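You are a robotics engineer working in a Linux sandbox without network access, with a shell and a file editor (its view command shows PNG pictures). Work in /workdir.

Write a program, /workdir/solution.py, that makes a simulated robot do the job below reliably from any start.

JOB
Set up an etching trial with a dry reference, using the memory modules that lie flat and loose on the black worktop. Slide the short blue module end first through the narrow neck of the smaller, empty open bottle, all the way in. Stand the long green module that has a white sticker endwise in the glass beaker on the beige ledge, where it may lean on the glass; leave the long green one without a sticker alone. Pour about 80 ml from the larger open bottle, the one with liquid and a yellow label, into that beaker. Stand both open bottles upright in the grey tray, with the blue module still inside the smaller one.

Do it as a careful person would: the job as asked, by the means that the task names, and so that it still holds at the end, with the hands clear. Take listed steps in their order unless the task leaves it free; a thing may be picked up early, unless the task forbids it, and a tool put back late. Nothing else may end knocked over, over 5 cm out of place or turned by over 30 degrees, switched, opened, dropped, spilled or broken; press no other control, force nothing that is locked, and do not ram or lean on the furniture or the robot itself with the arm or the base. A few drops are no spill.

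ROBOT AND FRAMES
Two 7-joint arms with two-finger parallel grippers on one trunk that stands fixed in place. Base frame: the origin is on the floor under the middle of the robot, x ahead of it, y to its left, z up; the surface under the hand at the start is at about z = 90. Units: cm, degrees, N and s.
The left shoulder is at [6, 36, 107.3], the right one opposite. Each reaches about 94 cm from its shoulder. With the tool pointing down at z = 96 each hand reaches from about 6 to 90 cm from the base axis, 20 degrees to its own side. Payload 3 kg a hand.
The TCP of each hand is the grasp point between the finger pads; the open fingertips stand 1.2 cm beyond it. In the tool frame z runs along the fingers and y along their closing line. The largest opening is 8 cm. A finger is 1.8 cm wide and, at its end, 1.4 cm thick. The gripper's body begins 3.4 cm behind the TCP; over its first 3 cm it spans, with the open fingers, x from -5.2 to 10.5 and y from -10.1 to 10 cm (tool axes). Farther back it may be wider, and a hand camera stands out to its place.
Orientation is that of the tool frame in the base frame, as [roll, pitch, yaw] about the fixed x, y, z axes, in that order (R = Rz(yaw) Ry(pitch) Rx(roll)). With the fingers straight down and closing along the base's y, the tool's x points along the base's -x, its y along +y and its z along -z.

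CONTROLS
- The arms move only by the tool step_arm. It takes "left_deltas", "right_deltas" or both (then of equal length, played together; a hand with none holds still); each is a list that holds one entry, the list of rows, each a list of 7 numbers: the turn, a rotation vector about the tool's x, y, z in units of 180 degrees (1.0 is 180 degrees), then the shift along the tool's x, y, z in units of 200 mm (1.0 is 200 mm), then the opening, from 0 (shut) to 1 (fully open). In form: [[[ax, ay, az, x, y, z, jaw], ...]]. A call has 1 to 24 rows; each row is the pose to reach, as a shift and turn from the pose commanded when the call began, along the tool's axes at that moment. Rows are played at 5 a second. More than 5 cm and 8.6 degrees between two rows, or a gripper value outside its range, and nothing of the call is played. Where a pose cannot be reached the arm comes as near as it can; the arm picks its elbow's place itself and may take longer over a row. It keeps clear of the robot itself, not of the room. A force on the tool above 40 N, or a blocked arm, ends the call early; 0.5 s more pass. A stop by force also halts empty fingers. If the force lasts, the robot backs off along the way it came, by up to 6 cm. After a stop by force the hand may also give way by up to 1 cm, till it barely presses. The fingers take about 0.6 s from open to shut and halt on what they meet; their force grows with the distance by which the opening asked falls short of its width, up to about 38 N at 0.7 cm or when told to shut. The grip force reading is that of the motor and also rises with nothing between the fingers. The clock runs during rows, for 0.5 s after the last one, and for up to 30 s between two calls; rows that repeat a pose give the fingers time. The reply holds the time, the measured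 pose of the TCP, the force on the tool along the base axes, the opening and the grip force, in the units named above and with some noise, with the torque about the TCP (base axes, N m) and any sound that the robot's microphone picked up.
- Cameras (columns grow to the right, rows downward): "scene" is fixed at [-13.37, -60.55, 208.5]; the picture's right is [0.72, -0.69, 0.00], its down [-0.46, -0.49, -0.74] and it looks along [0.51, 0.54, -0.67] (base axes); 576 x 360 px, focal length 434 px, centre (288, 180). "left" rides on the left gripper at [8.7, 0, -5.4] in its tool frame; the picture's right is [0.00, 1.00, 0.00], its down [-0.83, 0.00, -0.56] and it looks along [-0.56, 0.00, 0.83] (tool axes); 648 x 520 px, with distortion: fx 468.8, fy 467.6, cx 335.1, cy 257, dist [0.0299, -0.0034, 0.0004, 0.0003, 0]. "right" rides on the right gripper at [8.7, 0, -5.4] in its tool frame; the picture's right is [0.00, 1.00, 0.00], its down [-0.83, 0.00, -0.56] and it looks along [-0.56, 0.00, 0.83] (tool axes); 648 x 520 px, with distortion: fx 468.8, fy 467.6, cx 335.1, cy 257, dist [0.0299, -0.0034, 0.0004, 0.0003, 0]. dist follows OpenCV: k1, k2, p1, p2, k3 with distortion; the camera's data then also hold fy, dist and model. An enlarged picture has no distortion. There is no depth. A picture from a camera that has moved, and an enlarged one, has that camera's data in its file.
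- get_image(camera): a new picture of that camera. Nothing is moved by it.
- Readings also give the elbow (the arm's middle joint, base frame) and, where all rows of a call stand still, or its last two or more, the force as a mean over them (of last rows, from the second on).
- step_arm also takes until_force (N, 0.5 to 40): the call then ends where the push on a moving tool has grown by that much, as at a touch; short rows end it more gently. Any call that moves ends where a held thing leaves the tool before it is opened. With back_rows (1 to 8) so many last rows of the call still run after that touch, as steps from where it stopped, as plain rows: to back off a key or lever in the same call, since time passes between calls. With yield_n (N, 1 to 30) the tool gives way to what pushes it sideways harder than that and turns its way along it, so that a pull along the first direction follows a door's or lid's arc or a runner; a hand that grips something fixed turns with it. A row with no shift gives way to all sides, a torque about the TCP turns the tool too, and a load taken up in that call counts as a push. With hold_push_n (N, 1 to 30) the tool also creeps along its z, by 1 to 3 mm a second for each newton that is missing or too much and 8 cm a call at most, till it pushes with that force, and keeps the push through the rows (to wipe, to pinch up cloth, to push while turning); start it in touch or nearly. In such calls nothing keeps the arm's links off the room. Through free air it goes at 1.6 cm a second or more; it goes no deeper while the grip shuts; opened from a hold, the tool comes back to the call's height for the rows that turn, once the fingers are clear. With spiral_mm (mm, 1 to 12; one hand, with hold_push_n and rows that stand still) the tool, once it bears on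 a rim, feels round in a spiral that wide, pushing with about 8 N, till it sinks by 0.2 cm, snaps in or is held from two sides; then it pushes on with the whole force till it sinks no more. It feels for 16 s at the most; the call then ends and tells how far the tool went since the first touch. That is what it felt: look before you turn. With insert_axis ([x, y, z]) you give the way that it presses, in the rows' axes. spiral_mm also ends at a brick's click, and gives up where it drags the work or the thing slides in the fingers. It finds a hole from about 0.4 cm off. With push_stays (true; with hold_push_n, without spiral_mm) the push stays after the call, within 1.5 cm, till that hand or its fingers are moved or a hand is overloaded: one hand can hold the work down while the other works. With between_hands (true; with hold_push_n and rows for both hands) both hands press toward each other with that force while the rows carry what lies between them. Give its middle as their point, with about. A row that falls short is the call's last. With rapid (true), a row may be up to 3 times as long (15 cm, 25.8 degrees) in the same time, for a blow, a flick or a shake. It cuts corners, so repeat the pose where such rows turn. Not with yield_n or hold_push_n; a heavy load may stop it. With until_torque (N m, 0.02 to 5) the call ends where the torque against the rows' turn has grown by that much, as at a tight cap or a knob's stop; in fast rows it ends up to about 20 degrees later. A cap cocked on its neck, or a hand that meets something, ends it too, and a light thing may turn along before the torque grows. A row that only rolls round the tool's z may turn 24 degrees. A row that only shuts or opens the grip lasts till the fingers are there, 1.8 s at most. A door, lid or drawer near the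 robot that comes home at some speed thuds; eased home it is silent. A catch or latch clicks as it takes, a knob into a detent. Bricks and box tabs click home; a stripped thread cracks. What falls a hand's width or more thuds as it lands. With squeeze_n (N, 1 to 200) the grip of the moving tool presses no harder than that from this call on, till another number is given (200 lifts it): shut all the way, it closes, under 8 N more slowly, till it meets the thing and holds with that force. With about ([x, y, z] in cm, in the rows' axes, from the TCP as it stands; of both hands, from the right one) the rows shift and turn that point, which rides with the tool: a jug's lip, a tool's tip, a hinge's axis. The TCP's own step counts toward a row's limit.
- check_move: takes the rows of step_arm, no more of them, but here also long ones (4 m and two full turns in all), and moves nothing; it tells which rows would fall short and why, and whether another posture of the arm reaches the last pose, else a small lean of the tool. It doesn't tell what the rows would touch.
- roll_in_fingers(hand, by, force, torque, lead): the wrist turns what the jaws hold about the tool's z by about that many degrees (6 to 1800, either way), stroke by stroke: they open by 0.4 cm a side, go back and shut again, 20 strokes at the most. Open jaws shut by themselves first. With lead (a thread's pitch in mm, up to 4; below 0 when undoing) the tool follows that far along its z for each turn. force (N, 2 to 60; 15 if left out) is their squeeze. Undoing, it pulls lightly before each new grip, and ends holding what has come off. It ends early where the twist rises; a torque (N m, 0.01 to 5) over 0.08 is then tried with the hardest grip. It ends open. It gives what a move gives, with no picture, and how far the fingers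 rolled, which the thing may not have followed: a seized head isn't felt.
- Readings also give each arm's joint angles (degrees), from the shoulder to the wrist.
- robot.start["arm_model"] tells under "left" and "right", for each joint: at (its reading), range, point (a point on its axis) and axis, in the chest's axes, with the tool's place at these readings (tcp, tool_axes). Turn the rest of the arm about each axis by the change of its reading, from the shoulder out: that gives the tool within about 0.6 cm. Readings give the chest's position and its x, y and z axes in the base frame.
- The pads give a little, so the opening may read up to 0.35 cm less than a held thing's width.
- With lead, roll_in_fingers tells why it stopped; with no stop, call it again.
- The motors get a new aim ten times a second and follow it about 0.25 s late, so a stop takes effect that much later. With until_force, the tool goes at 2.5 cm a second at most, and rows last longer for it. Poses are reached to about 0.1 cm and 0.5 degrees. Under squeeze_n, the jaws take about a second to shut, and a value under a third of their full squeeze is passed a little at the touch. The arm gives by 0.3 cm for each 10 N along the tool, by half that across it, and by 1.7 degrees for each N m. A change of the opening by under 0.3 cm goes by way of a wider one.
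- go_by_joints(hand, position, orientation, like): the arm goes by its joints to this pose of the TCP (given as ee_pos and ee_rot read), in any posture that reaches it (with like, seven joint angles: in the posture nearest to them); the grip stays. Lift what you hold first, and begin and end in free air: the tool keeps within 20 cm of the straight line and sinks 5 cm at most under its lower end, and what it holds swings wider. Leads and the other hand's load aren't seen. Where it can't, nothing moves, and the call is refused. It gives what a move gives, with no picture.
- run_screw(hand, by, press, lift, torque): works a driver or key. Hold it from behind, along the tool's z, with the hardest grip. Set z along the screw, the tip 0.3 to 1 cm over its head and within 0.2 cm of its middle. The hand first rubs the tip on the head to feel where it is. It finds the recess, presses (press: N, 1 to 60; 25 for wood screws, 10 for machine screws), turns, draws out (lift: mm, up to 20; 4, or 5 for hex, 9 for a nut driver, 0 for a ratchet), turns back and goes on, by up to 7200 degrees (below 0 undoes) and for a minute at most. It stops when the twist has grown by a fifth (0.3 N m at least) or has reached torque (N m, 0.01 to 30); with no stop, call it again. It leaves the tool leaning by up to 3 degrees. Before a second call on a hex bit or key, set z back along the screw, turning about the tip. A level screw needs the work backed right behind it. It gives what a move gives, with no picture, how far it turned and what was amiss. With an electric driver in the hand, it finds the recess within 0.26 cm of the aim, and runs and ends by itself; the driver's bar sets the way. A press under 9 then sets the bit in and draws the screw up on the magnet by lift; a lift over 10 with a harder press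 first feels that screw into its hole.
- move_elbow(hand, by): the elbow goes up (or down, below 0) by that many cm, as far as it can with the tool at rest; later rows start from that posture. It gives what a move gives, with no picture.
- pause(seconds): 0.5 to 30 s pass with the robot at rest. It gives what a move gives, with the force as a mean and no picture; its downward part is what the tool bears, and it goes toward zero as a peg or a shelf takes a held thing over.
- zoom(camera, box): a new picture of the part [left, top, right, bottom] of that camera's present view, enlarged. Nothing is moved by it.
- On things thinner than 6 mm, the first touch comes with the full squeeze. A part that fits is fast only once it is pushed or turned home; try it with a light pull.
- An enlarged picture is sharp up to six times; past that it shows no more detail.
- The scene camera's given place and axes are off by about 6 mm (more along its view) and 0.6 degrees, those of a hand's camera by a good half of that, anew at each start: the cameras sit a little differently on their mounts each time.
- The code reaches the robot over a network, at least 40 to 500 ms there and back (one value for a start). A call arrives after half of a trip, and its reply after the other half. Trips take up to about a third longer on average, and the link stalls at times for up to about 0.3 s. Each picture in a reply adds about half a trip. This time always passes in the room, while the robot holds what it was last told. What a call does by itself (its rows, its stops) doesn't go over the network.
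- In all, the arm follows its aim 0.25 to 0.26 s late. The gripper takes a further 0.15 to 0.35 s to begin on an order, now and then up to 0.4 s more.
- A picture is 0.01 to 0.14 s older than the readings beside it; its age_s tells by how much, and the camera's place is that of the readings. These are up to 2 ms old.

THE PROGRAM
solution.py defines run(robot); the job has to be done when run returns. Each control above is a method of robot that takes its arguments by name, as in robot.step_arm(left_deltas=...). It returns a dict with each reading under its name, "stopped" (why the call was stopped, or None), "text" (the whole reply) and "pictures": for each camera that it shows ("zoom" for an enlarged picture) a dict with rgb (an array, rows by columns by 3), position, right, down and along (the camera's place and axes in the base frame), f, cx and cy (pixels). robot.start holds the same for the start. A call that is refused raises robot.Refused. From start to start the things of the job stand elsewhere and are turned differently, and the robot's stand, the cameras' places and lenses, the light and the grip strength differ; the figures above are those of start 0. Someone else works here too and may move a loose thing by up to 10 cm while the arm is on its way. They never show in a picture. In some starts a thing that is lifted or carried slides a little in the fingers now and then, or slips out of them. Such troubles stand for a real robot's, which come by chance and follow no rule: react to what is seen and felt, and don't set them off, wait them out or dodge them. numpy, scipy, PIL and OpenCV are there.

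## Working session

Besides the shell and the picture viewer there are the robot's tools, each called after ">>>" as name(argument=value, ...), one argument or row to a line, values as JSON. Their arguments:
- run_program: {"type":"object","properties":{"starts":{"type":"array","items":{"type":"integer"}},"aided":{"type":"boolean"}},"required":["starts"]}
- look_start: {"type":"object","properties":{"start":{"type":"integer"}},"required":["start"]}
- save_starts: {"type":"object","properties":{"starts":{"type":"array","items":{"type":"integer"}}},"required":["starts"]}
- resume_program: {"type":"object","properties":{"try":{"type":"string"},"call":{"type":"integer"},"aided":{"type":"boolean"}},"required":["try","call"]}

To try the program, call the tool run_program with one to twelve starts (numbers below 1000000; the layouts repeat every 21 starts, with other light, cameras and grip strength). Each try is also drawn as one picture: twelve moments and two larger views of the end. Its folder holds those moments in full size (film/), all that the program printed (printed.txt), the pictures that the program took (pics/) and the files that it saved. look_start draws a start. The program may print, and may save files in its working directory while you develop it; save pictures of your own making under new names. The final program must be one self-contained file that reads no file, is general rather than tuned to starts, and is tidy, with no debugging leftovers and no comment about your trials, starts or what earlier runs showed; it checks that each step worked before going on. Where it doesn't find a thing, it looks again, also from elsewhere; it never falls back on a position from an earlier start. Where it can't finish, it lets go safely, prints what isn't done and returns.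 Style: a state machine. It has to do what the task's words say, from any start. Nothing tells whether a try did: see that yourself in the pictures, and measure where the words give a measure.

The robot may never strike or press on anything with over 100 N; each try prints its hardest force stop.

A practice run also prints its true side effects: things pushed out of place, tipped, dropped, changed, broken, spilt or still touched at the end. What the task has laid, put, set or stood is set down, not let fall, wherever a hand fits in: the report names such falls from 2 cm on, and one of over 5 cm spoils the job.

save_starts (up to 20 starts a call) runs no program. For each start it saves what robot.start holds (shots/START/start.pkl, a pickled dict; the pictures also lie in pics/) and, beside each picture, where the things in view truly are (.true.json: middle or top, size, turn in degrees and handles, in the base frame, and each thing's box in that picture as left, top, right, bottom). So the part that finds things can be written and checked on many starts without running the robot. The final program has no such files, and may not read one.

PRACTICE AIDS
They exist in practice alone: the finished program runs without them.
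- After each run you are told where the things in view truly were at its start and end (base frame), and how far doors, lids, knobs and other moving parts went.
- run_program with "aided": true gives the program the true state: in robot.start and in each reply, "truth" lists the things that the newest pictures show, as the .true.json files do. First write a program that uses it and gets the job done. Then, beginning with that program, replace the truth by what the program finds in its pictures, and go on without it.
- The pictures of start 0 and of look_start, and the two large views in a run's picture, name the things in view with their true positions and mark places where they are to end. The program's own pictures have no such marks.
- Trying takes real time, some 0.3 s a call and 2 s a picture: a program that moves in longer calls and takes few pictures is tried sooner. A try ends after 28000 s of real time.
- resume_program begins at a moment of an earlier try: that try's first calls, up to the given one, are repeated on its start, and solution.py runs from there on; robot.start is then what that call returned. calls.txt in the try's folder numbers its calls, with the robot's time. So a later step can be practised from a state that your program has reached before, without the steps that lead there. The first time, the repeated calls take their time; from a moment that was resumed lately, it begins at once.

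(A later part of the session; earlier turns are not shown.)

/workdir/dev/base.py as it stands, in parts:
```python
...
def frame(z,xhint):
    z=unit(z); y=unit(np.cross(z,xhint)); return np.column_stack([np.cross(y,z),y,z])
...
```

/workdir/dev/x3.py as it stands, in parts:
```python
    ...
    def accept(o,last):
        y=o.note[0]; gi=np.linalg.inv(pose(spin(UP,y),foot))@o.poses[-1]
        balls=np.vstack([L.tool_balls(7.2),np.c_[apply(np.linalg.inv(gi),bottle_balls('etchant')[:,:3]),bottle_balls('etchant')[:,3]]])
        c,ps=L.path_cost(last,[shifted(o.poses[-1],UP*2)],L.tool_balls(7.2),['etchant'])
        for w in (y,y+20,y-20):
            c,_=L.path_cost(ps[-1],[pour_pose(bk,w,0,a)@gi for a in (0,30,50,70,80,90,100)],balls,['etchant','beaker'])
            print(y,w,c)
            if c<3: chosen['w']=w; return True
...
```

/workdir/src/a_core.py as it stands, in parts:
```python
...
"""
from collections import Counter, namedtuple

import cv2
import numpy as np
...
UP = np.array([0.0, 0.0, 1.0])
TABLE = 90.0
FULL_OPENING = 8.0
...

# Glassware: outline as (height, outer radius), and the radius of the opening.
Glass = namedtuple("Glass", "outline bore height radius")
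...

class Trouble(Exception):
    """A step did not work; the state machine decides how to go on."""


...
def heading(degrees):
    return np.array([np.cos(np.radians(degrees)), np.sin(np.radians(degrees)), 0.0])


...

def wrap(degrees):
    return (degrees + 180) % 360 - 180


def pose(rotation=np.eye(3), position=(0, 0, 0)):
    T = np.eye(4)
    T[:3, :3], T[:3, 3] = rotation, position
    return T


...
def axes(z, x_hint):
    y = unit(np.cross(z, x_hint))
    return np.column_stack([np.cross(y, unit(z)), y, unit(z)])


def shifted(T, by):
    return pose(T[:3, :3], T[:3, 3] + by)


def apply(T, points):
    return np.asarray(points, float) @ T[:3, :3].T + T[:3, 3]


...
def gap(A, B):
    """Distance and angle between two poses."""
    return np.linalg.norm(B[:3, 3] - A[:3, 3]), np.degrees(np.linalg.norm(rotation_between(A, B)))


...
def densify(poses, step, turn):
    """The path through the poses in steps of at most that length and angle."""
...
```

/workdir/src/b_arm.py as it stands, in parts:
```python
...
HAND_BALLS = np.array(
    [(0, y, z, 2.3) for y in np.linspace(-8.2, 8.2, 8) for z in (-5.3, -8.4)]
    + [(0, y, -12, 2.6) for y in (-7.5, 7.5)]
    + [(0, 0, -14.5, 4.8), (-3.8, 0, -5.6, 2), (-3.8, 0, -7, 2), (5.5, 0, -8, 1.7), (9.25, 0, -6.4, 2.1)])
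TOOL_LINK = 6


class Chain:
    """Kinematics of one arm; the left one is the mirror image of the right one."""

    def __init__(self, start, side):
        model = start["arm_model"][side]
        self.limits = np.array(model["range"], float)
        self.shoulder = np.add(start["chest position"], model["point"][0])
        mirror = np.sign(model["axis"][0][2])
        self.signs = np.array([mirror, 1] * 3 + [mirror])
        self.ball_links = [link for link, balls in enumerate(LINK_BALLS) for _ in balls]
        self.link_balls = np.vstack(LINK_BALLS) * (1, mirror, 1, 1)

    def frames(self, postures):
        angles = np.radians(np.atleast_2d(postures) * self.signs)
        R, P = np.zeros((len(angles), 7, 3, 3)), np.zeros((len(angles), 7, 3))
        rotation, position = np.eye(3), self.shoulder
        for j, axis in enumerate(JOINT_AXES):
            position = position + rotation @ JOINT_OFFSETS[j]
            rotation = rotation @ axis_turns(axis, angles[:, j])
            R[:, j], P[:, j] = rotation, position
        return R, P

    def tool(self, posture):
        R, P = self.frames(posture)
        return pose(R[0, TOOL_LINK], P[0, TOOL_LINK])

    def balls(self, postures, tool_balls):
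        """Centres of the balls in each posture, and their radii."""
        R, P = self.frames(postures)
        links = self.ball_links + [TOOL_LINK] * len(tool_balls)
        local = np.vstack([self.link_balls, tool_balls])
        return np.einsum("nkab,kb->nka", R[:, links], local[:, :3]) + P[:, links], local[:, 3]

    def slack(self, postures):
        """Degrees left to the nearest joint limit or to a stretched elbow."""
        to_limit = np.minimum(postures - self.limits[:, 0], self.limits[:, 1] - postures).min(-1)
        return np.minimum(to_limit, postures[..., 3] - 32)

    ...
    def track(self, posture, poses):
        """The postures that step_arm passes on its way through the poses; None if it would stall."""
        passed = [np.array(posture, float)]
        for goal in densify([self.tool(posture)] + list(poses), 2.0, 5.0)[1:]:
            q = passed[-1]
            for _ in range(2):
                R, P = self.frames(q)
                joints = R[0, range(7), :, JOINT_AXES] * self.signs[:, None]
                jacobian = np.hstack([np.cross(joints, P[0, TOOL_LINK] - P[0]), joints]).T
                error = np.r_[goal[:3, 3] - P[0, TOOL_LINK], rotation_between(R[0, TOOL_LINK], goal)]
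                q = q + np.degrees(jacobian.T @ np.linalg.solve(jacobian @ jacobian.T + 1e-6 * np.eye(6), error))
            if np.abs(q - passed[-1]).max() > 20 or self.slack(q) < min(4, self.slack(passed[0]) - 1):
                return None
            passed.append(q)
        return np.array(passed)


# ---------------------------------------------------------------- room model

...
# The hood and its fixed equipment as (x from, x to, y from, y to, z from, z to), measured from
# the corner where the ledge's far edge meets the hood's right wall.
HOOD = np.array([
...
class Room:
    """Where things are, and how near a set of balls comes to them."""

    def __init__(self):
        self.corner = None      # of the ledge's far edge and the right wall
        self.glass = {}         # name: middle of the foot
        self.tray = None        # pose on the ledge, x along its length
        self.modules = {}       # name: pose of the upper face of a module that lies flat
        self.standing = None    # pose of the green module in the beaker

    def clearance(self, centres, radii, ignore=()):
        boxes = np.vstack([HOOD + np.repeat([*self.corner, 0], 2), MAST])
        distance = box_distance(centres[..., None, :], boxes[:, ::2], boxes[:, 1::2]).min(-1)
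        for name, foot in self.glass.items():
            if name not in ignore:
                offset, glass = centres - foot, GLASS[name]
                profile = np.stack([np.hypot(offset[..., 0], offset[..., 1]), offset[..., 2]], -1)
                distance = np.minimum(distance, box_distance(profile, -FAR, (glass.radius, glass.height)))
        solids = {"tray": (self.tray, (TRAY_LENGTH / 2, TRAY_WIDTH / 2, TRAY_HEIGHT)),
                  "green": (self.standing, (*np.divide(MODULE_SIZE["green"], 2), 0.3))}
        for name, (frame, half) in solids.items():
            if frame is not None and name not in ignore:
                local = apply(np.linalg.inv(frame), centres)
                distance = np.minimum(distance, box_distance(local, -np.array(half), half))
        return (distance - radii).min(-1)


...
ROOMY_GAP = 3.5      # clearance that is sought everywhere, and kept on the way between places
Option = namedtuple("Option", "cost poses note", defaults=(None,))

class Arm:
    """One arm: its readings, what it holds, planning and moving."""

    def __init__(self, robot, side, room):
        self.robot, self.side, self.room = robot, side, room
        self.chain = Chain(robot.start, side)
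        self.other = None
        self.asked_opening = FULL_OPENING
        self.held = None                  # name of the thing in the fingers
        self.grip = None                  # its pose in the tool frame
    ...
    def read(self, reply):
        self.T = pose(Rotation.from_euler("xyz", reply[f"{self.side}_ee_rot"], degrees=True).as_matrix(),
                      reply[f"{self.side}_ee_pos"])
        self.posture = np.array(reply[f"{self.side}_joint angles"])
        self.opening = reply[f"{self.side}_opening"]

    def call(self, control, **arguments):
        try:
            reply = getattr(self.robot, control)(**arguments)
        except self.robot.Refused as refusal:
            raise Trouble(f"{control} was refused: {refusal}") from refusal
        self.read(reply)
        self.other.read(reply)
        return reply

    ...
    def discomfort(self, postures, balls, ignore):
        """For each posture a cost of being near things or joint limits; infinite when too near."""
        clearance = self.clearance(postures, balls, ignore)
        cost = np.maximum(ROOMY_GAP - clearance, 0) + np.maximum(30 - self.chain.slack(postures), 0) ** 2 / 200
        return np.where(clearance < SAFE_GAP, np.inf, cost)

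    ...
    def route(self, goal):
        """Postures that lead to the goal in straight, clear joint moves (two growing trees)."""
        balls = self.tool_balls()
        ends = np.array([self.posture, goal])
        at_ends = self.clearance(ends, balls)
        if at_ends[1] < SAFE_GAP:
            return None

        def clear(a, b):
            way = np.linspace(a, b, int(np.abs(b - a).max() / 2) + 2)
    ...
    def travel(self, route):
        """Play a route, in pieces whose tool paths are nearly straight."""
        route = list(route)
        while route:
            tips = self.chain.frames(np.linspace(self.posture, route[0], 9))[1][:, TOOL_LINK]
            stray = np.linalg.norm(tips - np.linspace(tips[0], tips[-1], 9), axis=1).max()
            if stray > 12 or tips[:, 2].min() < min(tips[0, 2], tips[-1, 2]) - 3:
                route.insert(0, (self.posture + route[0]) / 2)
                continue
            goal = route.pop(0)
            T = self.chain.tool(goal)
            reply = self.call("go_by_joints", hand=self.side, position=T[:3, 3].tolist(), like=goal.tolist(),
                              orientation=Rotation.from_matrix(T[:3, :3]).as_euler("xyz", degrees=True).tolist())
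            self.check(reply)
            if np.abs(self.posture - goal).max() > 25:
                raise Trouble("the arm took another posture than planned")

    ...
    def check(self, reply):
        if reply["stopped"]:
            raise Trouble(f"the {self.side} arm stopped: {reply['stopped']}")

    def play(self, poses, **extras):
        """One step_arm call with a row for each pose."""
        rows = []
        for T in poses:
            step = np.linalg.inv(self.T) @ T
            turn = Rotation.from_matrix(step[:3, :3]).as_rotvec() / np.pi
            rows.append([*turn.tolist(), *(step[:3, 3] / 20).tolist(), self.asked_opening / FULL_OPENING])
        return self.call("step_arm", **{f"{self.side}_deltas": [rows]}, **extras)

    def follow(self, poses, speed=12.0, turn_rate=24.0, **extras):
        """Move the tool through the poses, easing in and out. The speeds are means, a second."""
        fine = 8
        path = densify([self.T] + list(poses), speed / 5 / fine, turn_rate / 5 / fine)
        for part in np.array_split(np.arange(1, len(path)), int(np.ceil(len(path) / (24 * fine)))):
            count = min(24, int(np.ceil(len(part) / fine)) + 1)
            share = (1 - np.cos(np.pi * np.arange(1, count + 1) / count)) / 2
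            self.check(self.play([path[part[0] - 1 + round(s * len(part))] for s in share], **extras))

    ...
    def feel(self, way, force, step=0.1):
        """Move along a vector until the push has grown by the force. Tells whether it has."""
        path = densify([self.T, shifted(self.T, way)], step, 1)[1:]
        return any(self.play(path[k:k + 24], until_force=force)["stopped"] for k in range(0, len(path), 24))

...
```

View /workdir/viz/a.png

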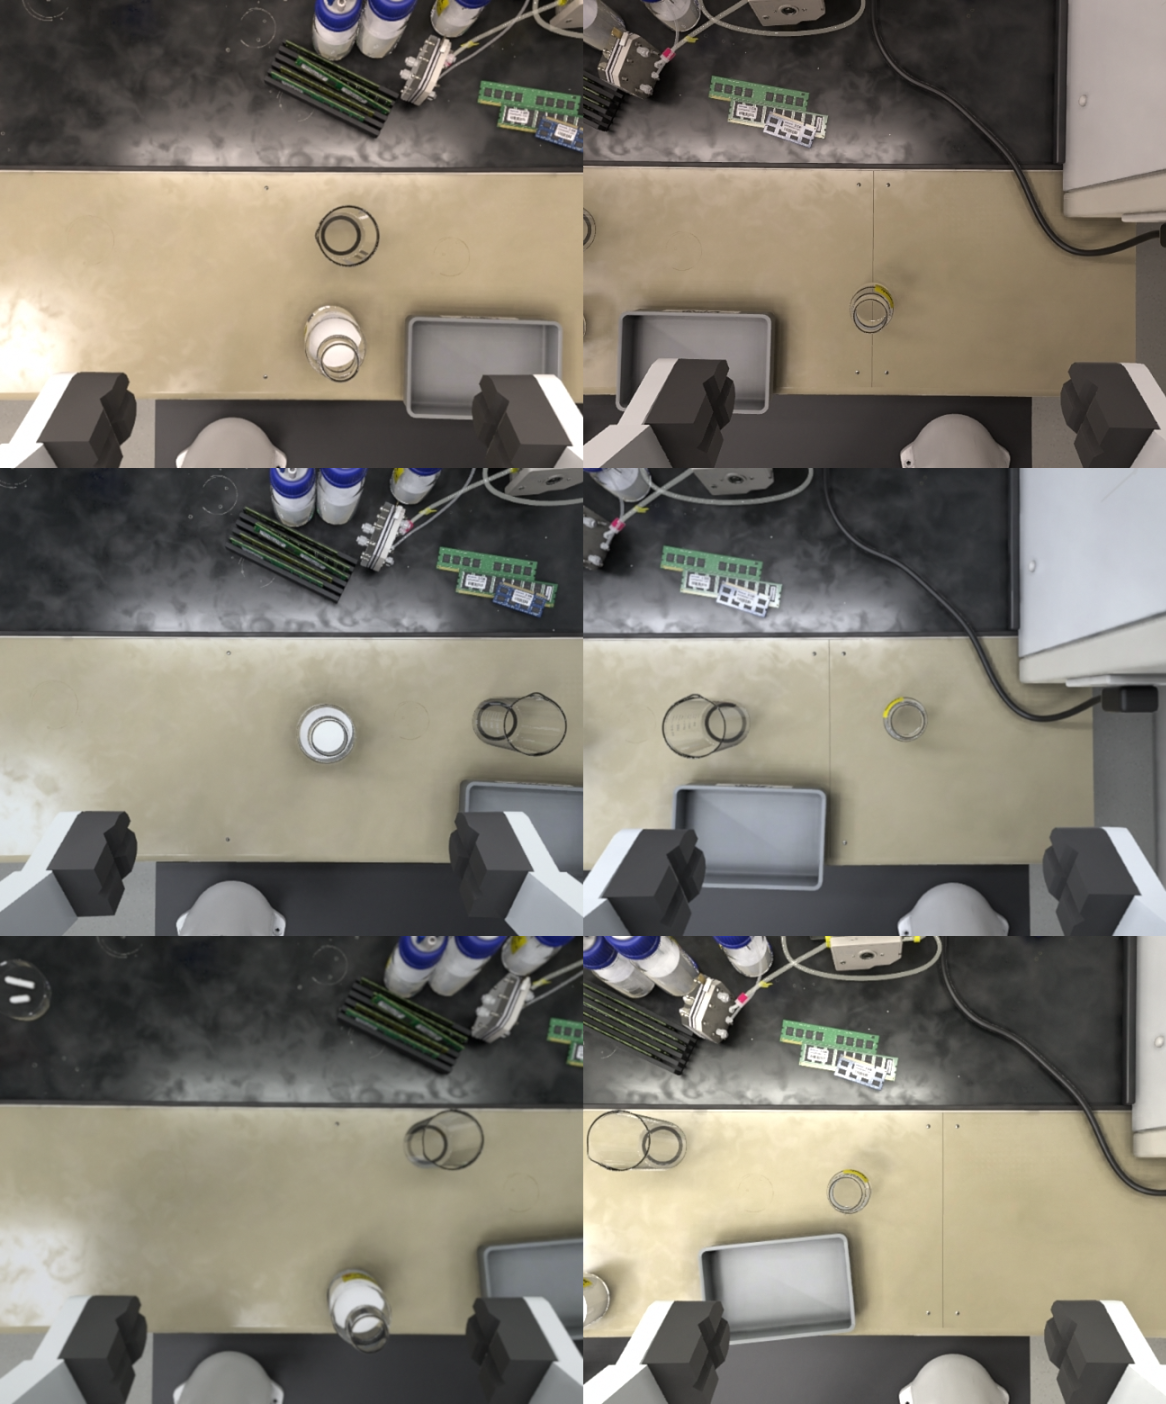

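View /workdir/viz/b.png

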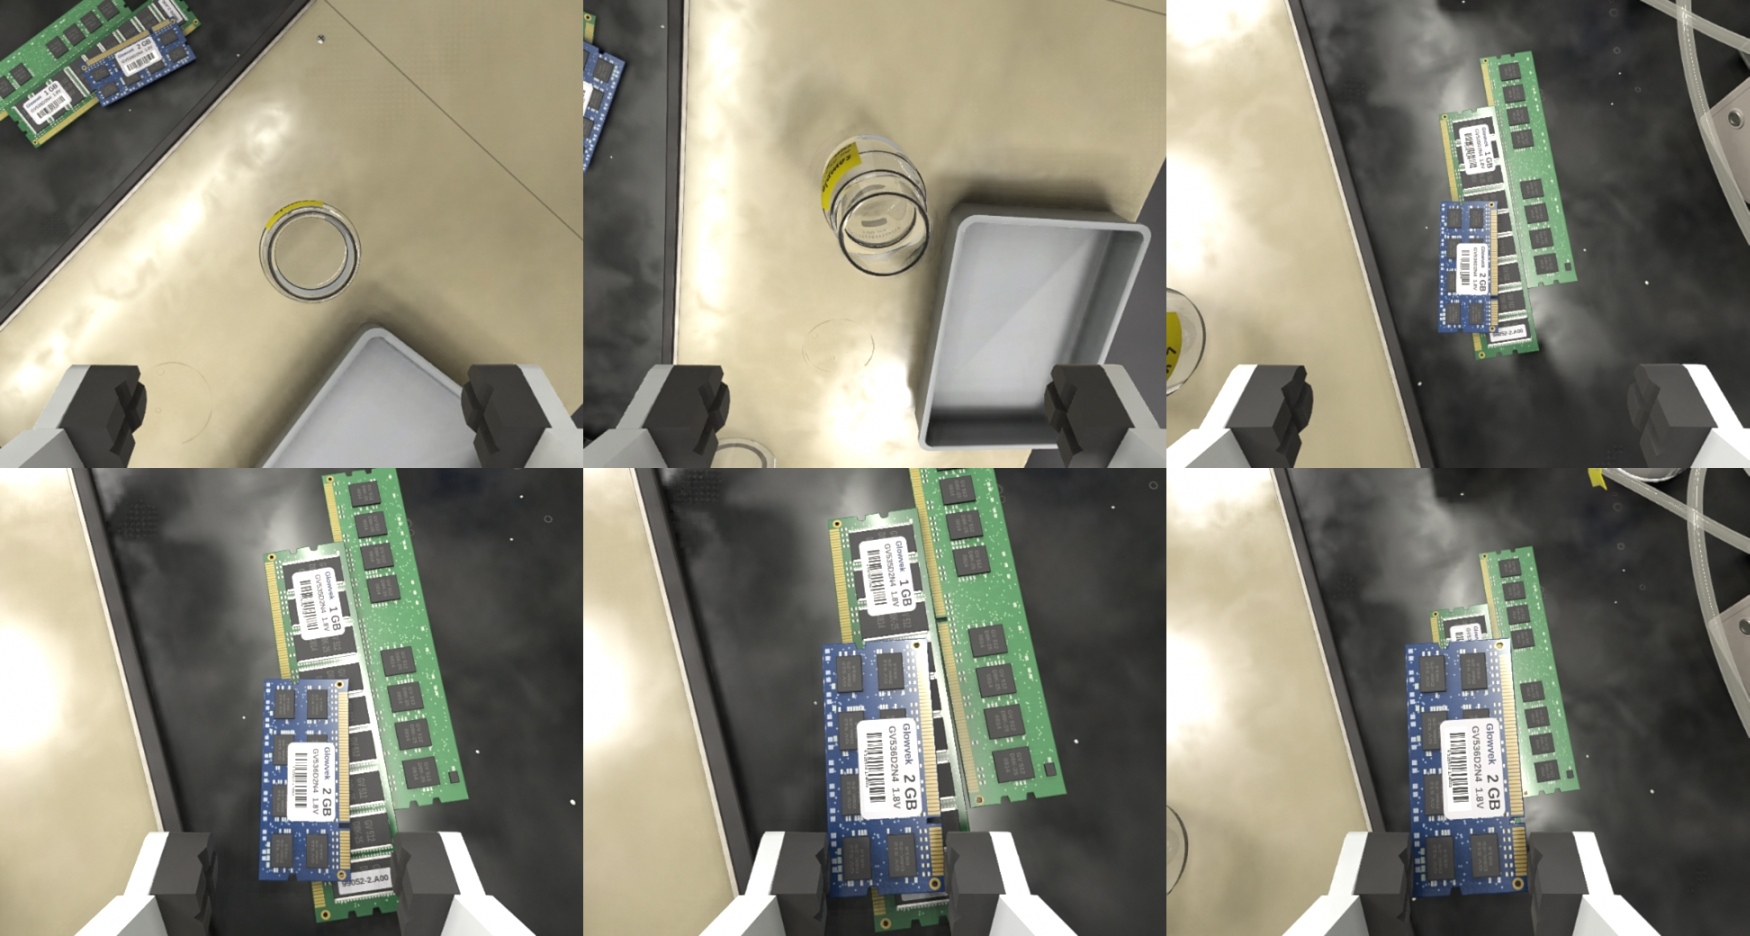

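```bash
cd /workdir; mkdir -p old; cp src/a_core.py src/b_arm.py old/
python - <<'EOF'
s=open('src/a_core.py').read()
s=s.replace('''from collections import Counter, namedtuple
''','''from collections import Counter, namedtuple
from itertools import product
''')
a=s.index('# Glassware: outline'); b=s.index('class Trouble')
s=s[:a]+'''# Glassware: overall height and radius, and the height of the shoulder and radius of the neck.
Glass = namedtuple("Glass", "height radius shoulder neck")
GLASS = {"sample": Glass(9.35, 2.8, 5.6, 2.03), "etchant": Glass(13.7, 3.6, 9.6, 2.03), "beaker": Glass(9.5, 3.6, 9.5, 3.6)}
GLASS_FLOOR = 0.4
TRAY = np.array([19.0, 12.4, 3.2])
MODULES = {"blue": np.array([6.76, 3.0, 0.3]), "green": np.array([13.33, 3.15, 0.3])}


'''+s[b:]
s=s.replace('''def wrap(degrees):''','''def slope(towards, degrees):
    """The unit vector that rises by that angle over a heading."""
    return heading(towards) * np.cos(np.radians(degrees)) + UP * np.sin(np.radians(degrees))


def wrap(degrees):''')
s=s.replace('''def apply(T, points):''','''def inverse(T):
    return np.linalg.inv(T)


def apply(T, points):''')
open('src/a_core.py','w').write(s)

s=open('src/b_arm.py').read()
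a=s.index('# ---------------------------------------------------------------- room model')
head=s[:a]
head=head.replace('''TOOL_LINK = 6
''','''TOOL_LINK = 6
MOST_LEAN_BACK = 58   # of the upper arm; farther back the elbow comes near the trunk
CAMERA_MOUNT = pose(np.column_stack([(0, 1, 0), (-0.8263, 0, -0.5633), (-0.5633, 0, 0.8263)]), (8.65, 0, -5.35))

Grip = namedtuple("Grip", "name pose")   # a held thing and its pose in the tool frame


def thing_balls(name):
    """Balls that enclose a bottle or a module, in its own frame."""
    if name in MODULES:
        length, width, _ = MODULES[name]
        return np.array([(x, y, 0, 1.0) for x in np.linspace(0.7 - length / 2, length / 2 - 0.7, 7)
                         for y in (0.8 - width / 2, width / 2 - 0.8)])
    glass = GLASS[name]
    foot = [(*heading(a)[:2] * (glass.radius - 1), 1.1, 1.1) for a in range(0, 360, 45)]
    body = [(0, 0, z, glass.radius) for z in np.linspace(glass.radius, glass.shoulder - 2, 3)]
    return np.array(foot + body + [(0, 0, glass.height - 1.5, glass.neck + 0.3)])


def tool_balls(opening, grip=None):
    """Balls that enclose the hand and what it holds, in the tool frame."""
    balls = [HAND_BALLS] + [(0, side * (opening / 2 + out), z, radius) for side in (1, -1)
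                            for out, z, radius in ((0.7, 0.1, 1.2), (2.0, -2.2, 1.4))]
    if grip:
        load = thing_balls(grip.name)
        balls.append(np.c_[apply(grip.pose, load[:, :3]), load[:, 3]])
    return np.vstack(balls)
''')
head=head.replace('''        self.shoulder = np.add''','''        self.limits[1, 0] = -MOST_LEAN_BACK
        self.shoulder = np.add''')
head=head.replace('def balls(self, postures, tool_balls):','def balls(self, postures, tool):').replace('[TOOL_LINK] * len(tool_balls)','[TOOL_LINK] * len(tool)').replace('np.vstack([self.link_balls, tool_balls])','np.vstack([self.link_balls, tool])')
open('src/b_arm.py','w').write(head.rstrip('\n')+'\n')
EOF
cat > src/c_move.py <<'EOF'


# ---------------------------------------------------------------- room model

LEDGE_DEPTH = 31.5
FAR = 200.0
# The hood and its fixed equipment as (x from, x to, y from, y to, z from, z to), measured from
# the corner where the ledge's far edge meets the hood's right wall.
HOOD = np.array([
    (-LEDGE_DEPTH, FAR, -10, FAR, -FAR, TABLE - 1.2),    # ledge and worktop
    (-6.5, FAR, -FAR, 0, 0, FAR),                        # right wall
    (-12, 0, -12, 2, 0, 110),                            # plug and cord
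    (-6, FAR, -FAR, FAR, 164, FAR),                      # sash
    (19, FAR, 27, FAR, 0, 148),                          # pump, stand and flasks
    (16, 25, 28, 47, 94.5, 101),                         # the pump's hose
    (8.5, 25, 49.5, 62, 0, 99),                          # flow cell
    (4.5, 25, 59.5, 78, 0, 96.5),                        # board rack
    (15, 25, 48, 74, 0, 111),                            # capped bottles
])
MAST = np.array([(-40, -10, -12, 12, 0, 175)])
NEAREST_CORNER = np.array([50.0, -37.0])   # keep-out bound that holds until the hood has been seen
OVERHEAD = TABLE + 16                      # whatever is higher passes over every loose thing


def box_distance(points, low, high):
    outside = np.maximum(low - points, points - high)
    return np.linalg.norm(np.maximum(outside, 0), axis=-1) + np.minimum(outside.max(-1), 0)


def thing_distance(name, local):
    """Distance of points, given in a thing's own frame, from that thing."""
    if name in GLASS:
        glass = GLASS[name]
        profile = np.stack([np.hypot(local[..., 0], local[..., 1]), local[..., 2]], -1)
        return np.minimum(box_distance(profile, -FAR, (glass.radius, glass.shoulder)),
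                          box_distance(profile, -FAR, (glass.neck, glass.height)))
    if name == "tray":
        half = TRAY * (0.5, 0.5, 1)
        hollow = half + (-0.5, -0.5, FAR)
        return np.maximum(box_distance(local, -half, half), -box_distance(local, -hollow, hollow))
    return box_distance(local, -MODULES[name] / 2, MODULES[name] / 2)


class Room:
    """Where things are, and how near a set of balls comes to them."""

    def __init__(self):
        self.corner = NEAREST_CORNER
        self.things = {}   # name: pose, of everything that has been seen and is not held

    def place(self, name):
        return self.things[name][:3, 3]

    def lies_flat(self, name):
        return name not in GLASS and name != "tray" and self.place(name)[2] < TABLE + 1.5

    def clearance(self, centres, radii, ignore=()):
        boxes = np.vstack([HOOD + np.repeat([*self.corner, 0], 2), MAST])
        distance = box_distance(centres[..., None, :], boxes[:, ::2], boxes[:, 1::2]).min(-1)
        for name, T in self.things.items():
            if name not in ignore and not self.lies_flat(name):
                distance = np.minimum(distance, thing_distance(name, apply(inverse(T), centres)))
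        return (distance - radii).min(-1)


# ---------------------------------------------------------------- moving an arm

SAFE_GAP = 0.8       # least clearance on a path that the tool follows exactly
ROOMY_GAP = 3.5      # clearance that is sought everywhere, and kept on the way between places
Option = namedtuple("Option", "cost poses note", defaults=(None,))
Plan = namedtuple("Plan", "option poses postures")


def overhead(T, balls):
    """The tool pose, raised till the tool and its load pass over every loose thing."""
    lowest = (apply(T, balls[:, :3])[:, 2] - balls[:, 3]).min()
    return shifted(T, UP * max(0, OVERHEAD - lowest))


class Arm:
    """One arm: its readings, what it holds, planning and moving."""

    def __init__(self, robot, side, room):
        self.robot, self.side, self.room = robot, side, room
        self.outwards = 1 if side == "left" else -1
        self.chain = Chain(robot.start, side)
        self.other = None
        self.asked_opening = FULL_OPENING
        self.grip = None
        self.claimed = np.zeros((0, 7))   # postures it is about to pass, which the other arm keeps clear of
        self.mount_error = np.eye(4)      # of its camera
        self.random = np.random.default_rng(0)
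        self.read(robot.start)
        self.home = self.posture

    def read(self, reply):
        self.T = pose(Rotation.from_euler("xyz", reply[f"{self.side}_ee_rot"], degrees=True).as_matrix(),
                      reply[f"{self.side}_ee_pos"])
        self.posture = np.array(reply[f"{self.side}_joint angles"])
        self.opening = reply[f"{self.side}_opening"]

    def call(self, control, **arguments):
        try:
            reply = getattr(self.robot, control)(**arguments)
        except self.robot.Refused as refusal:
            raise Trouble(f"{control} was refused: {refusal}") from refusal
        self.read(reply)
        self.other.read(reply)
        return reply

    # ---- planning

    def balls(self):
        return tool_balls(self.opening, self.grip)

    def occupied(self):
        """Centres and radii of the balls round this arm, where it is and where it is about to be."""
        centres, radii = self.chain.balls(np.vstack([self.posture, self.claimed]), self.balls())
        return centres.reshape(-1, 3), np.tile(radii, len(centres))

    def clearance(self, postures, balls, ignore=()):
        centres, radii = self.chain.balls(postures, balls)
        theirs, their_radii = self.other.occupied()
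        squares = (centres ** 2).sum(-1)[..., None] + (theirs ** 2).sum(-1) - 2 * centres @ theirs.T
        to_other = ((np.sqrt(np.abs(squares)) - their_radii).min(2) - radii).min(1) - 2
        tool = slice(len(self.chain.ball_links), None)
        to_own = (np.linalg.norm(centres[:, tool, None] - centres[:, None, :7], axis=-1)
                  - radii[tool, None] - radii[:7]).min((1, 2)) - 1
        return np.minimum(self.room.clearance(centres, radii, ignore), np.minimum(to_other, to_own))

    def discomfort(self, postures, balls, ignore):
        """For each posture a cost of being near things or joint limits; infinite when too near."""
        clearance = self.clearance(postures, balls, ignore)
        cost = np.maximum(ROOMY_GAP - clearance, 0) + np.maximum(30 - self.chain.slack(postures), 0) ** 2 / 200
        return np.where(clearance < SAFE_GAP, np.inf, cost)

    def tool_fits(self, poses, balls, ignore):
        centres = np.array([apply(T, balls[:, :3]) for T in poses])
        return self.room.clearance(centres, balls[:, 3], ignore).min() >= SAFE_GAP

    def trace(self, posture, poses, balls, ignore):
        """The cost of following the poses from a posture, and the postures passed."""
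        passed = self.chain.track(posture, poses)
        return (np.inf if passed is None else self.discomfort(passed[1:], balls, ignore).max()), passed

    def plans(self, options, balls, ignore=()):
        """Yield plans that come down from overhead and follow an option's poses, the best first."""
        ranked = []
        for option in options:
            poses = [overhead(option.poses[0], balls)] + option.poses
            postures = self.chain.postures(poses[-1]) if self.tool_fits(poses, balls, ignore) else []
            if not len(postures):
                continue
            travel = np.abs(postures - self.posture).max(1) + np.abs(postures - self.home)[:, :3].max(1)
            costs = option.cost + self.discomfort(postures, balls, ignore) + travel / 120
            for _ in range(3):
                best = costs.argmin()
                if np.isfinite(costs[best]):
                    ranked.append((costs[best], option, poses, postures[best]))
                    costs[np.abs(postures - postures[best]).max(1) < 30] = np.inf
        for _, option, poses, last in sorted(ranked, key=lambda entry: entry[0]):
            cost, passed = self.trace(last, poses[::-1], balls, ignore)
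            if np.isfinite(cost) and self.chain.slack(passed).min() > 8:
                yield Plan(option, poses, passed[::-1])

    def carry_plan(self, posture, options, grip, ignore=(), enough=3.5):
        """A plan that takes an open bottle upright, and as low as it can, to an option and through it."""
        balls, start = tool_balls(2 * GLASS[grip.name].radius, grip), self.chain.tool(posture)
        foot = (start @ grip.pose)[2, 3] - TABLE
        best, least = None, np.inf
        for option in sorted(options, key=lambda option: option.cost):
            if least <= max(enough, option.cost + 2):
                break
            if not self.tool_fits(option.poses, balls, ignore) or not len(self.chain.postures(option.poses[-1])):
                continue
            goal_foot = (option.poses[0] @ grip.pose)[2, 3] - TABLE
            for height in (2.5, 5.5, 12, 16):
                way = [shifted(start, UP * (height - foot)),
                       shifted(option.poses[0], UP * max(0, height - goal_foot)), option.poses[0]]
                if not self.tool_fits(densify(way, 2, 10), balls, ()):
                    continue
                way_cost, passed = self.trace(posture, way, balls, ())
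                if np.isfinite(way_cost):
                    cost, rest = self.trace(passed[-1], option.poses, balls, ignore)
                    cost = option.cost + max(cost, way_cost) + height / 10
                    if cost < least:
                        best, least = Plan(option, way, rest), cost
        return best

    def route(self, goal):
        """Postures that lead to the goal in straight, clear joint moves (two growing trees)."""
        balls = self.balls()
        ends = np.array([self.posture, goal])

        def margin(postures):
            centres, radii = self.chain.balls(postures, balls)
            height = (centres[..., 2] - radii)[:, len(self.chain.ball_links) - 4:].min(1) - OVERHEAD
            return np.minimum(self.clearance(postures, balls), height + ROOMY_GAP + 1)

        def clear(a, b):
            way = np.linspace(a, b, int(np.abs(b - a).max() / 2) + 2)
            near_ends = (at_ends - 0.3 + np.abs(way[:, None] - ends).max(2) / 8).min(1)
            return (margin(way) >= np.minimum(ROOMY_GAP, near_ends)).all()

        at_ends = margin(ends)
        trees = [[ends[0]]], [[ends[1]]]
        way = list(ends) if clear(*ends) else None
        for attempt in range(600):
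            if way:
                break
            own, opposite = trees[attempt % 2], trees[1 - attempt % 2]
            aim = self.random.normal(ends[attempt % 2] * 0.5 + self.home * 0.5, 45)
            branch = min(own, key=lambda b: np.linalg.norm(b[-1] - aim))
            node = branch[-1] + (aim - branch[-1]) * min(1, 40 / np.abs(aim - branch[-1]).max())
            if self.chain.slack(node) > 8 and clear(branch[-1], node):
                own.append(branch + [node])
                rest = min(opposite, key=lambda b: np.linalg.norm(b[-1] - node))
                if clear(node, rest[-1]):
                    way = (own[-1] + rest[::-1])[::-1 if attempt % 2 else 1]
        if not way:
            return None
        short = [0]
        while short[-1] < len(way) - 1:
            short.append(next(k for k in range(len(way) - 1, short[-1], -1)
                              if k == short[-1] + 1 or clear(way[short[-1]], way[k])))
        return [way[k] for k in short[1:]]

    # ---- moving

    def travel(self, route):
        """Play a route, in pieces so short and straight that the arm keeps to it."""
        route, start = list(route), self.posture
        while route:
            tips = self.chain.frames(np.linspace(start, route[0], 9))[1][:, TOOL_LINK]
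            stray = np.linalg.norm(tips - np.linspace(tips[0], tips[-1], 9), axis=1).max()
            sag = min(tips[0, 2], tips[-1, 2]) - tips[:, 2].min()
            if stray > 10 or sag > 3 or (np.abs(route[0] - start) > (50, 50, 50, 60, 60, 60, 100)).any():
                route.insert(0, (start + route[0]) / 2)
                continue
            start = route.pop(0)
            T = self.chain.tool(start)
            self.check(self.call("go_by_joints", hand=self.side, position=T[:3, 3].tolist(), like=start.tolist(),
                                 orientation=Rotation.from_matrix(T[:3, :3]).as_euler("xyz", degrees=True).tolist()))
            if np.abs(self.posture - start).max() > 15:
                raise Trouble(f"the {self.side} arm took another posture than planned")

    def go(self, options, opening=None, ignore=(), accept=None):
        """Travel to overhead of the best option that can be carried out; None if there is none."""
        self.rise()
        for plan in self.plans(options, self.balls() if opening is None else tool_balls(opening), ignore):
            route = self.route(plan.postures[0]) if accept is None or accept(plan) else None
            if route:
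                self.travel(route)
                self.claim(plan)
                return plan.option
        return None

    def claim(self, plan):
        self.claimed = plan.postures[np.linspace(0, len(plan.postures) - 1, 4).astype(int)]

    def rise(self):
        """Go straight up, out from among the loose things."""
        self.claimed = self.claimed[:0]
        above = overhead(self.T, self.balls())
        if gap(self.T, above)[0] > 1:
            self.follow([above])

    def park(self):
        """Get out of the other arm's way."""
        places = [self.chain.shoulder + heading(self.outwards * a) * 42 + UP * 20 for a in (50, 35, 65)]
        if min(np.linalg.norm(self.T[:3, 3] - place) for place in places) > 3:
            options = [Option(rank, [pose(axes(-UP, heading(a)), place)])
                       for rank, place in enumerate(places) for a in range(0, 360, 45)]
            if not self.go(options):
                raise Trouble(f"the {self.side} arm finds no way to the side")
        self.claimed = self.claimed[:0]

    def check(self, reply):
        if reply["stopped"]:
            raise Trouble(f"the {self.side} arm stopped: {reply['stopped']}")

    def play(self, poses, **extras):
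        """One step_arm call with a row for each pose."""
        rows = []
        for T in poses:
            step = inverse(self.T) @ T
            turn = Rotation.from_matrix(step[:3, :3]).as_rotvec() / np.pi
            rows.append([*turn.tolist(), *(step[:3, 3] / 20).tolist(), self.asked_opening / FULL_OPENING])
        return self.call("step_arm", **{f"{self.side}_deltas": [rows]}, **extras)

    def follow(self, poses, speed=12.0, turn_rate=24.0, **extras):
        """Move the tool through the poses, easing in and out. The speeds are means, a second."""
        fine = 8
        path = densify([self.T] + list(poses), speed / 5 / fine, turn_rate / 5 / fine)
        for part in np.array_split(np.arange(1, len(path)), int(np.ceil(len(path) / (24 * fine)))):
            count = min(24, int(np.ceil(len(part) / fine)) + 1)
            share = (1 - np.cos(np.pi * np.arange(1, count + 1) / count)) / 2
            self.check(self.play([path[part[0] - 1 + round(s * len(part))] for s in share], **extras))
        if gap(self.T, poses[-1])[0] > 1:
            raise Trouble(f"the {self.side} arm fell short")

    def feel(self, way, force, step=0.1):
        """Move along a vector until the push has grown by the force. Tells whether it has."""
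        path = densify([self.T, shifted(self.T, way)], step, 1)[1:]
        for k in range(0, len(path), 24):
            if self.play(path[k:k + 24], until_force=force)["stopped"]:
                self.check_grip()
                return True
        return False

    def set_opening(self, opening):
        self.asked_opening = opening
        self.play([self.T] * 3)

    def check_grip(self):
        if self.grip and self.opening < 2:
            raise Trouble(f"the {self.grip.name} has slipped out of the fingers")

    def take(self, name, width):
        """Shut the fingers on a thing of that width."""
        self.set_opening(0)
        if abs(self.opening - (width - 0.15)) > 0.35:
            found = self.opening
            self.set_opening(min(FULL_OPENING, found + 1.5))
            raise Trouble(f"the fingers shut to {found:.1f} cm on the {name}")
        self.grip = Grip(name, inverse(self.T) @ self.room.things.pop(name))

    def release(self, opening):
        self.room.things[self.grip.name], self.grip = self.T @ self.grip.pose, None
        self.set_opening(opening)

    def weigh(self, seconds):
        weight = -self.call("pause", seconds=seconds)[f"{self.side}_mean force"][2]
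        self.check_grip()
        return weight
EOF
sed -n 1,40p runs/009_start0/printed.txt | cut -c1-260 | grep -E "pause" | head -5; grep -h "pause" runs/010_start0/printed.txt | cut -c1-200 | head -5
```

```text
10 pause right {'seconds': 5} t 16.2  [45.54, -29.23, 129.53] F [0.5, -1.0, -0.4] [-0.09, 0.03, 0.07] open 7.99 0.0 q [4, -26, 4, 112, 2, 94, 8] 
12 pause right {'seconds': 10} t 28.3  [45.54, -29.22, 129.52] F [0.0, -0.2, -0.6] [-0.06, 0.05, -0.02] open 7.99 0.0 q [4, -26, 4, 112, 2, 94, 8] 
1 pause {'seconds': 30} t 75.4 L [0.01, 0.06, -3.37] [-0.03, 0.03, 0.03] 7.01 R [-0.04, -0.05, 0.05] 7.99 real 57.0
2 pause {'seconds': 30} t 105.9 L [0.01, 0.0, -3.37] [-0.06, -0.01, 0.02] 7.01 R [0.04, 0.01, 0.0] 7.99 real 67.5
3 pause {'seconds': 30} t 136.5 L [-0.04, 0.03, -3.34] [-0.04, -0.04, 0.01] 7.01 R [-0.03, 0.0, -0.03] 7.99 real 61.9
5 pause {'seconds': 5} t 145.7 L [0.17, -0.15, -3.4] [-0.07, 0.02, 0.01] 7.01 R [-0.02, -0.03, 0.04] 7.99 real 13.9
6 pause {'seconds': 5} t 151.2 L [0.03, 0.07, -3.48] [-0.08, 0.02, 0.01] 7.01 R [0.0, -0.16, 0.08] 7.99 real 14.1
```

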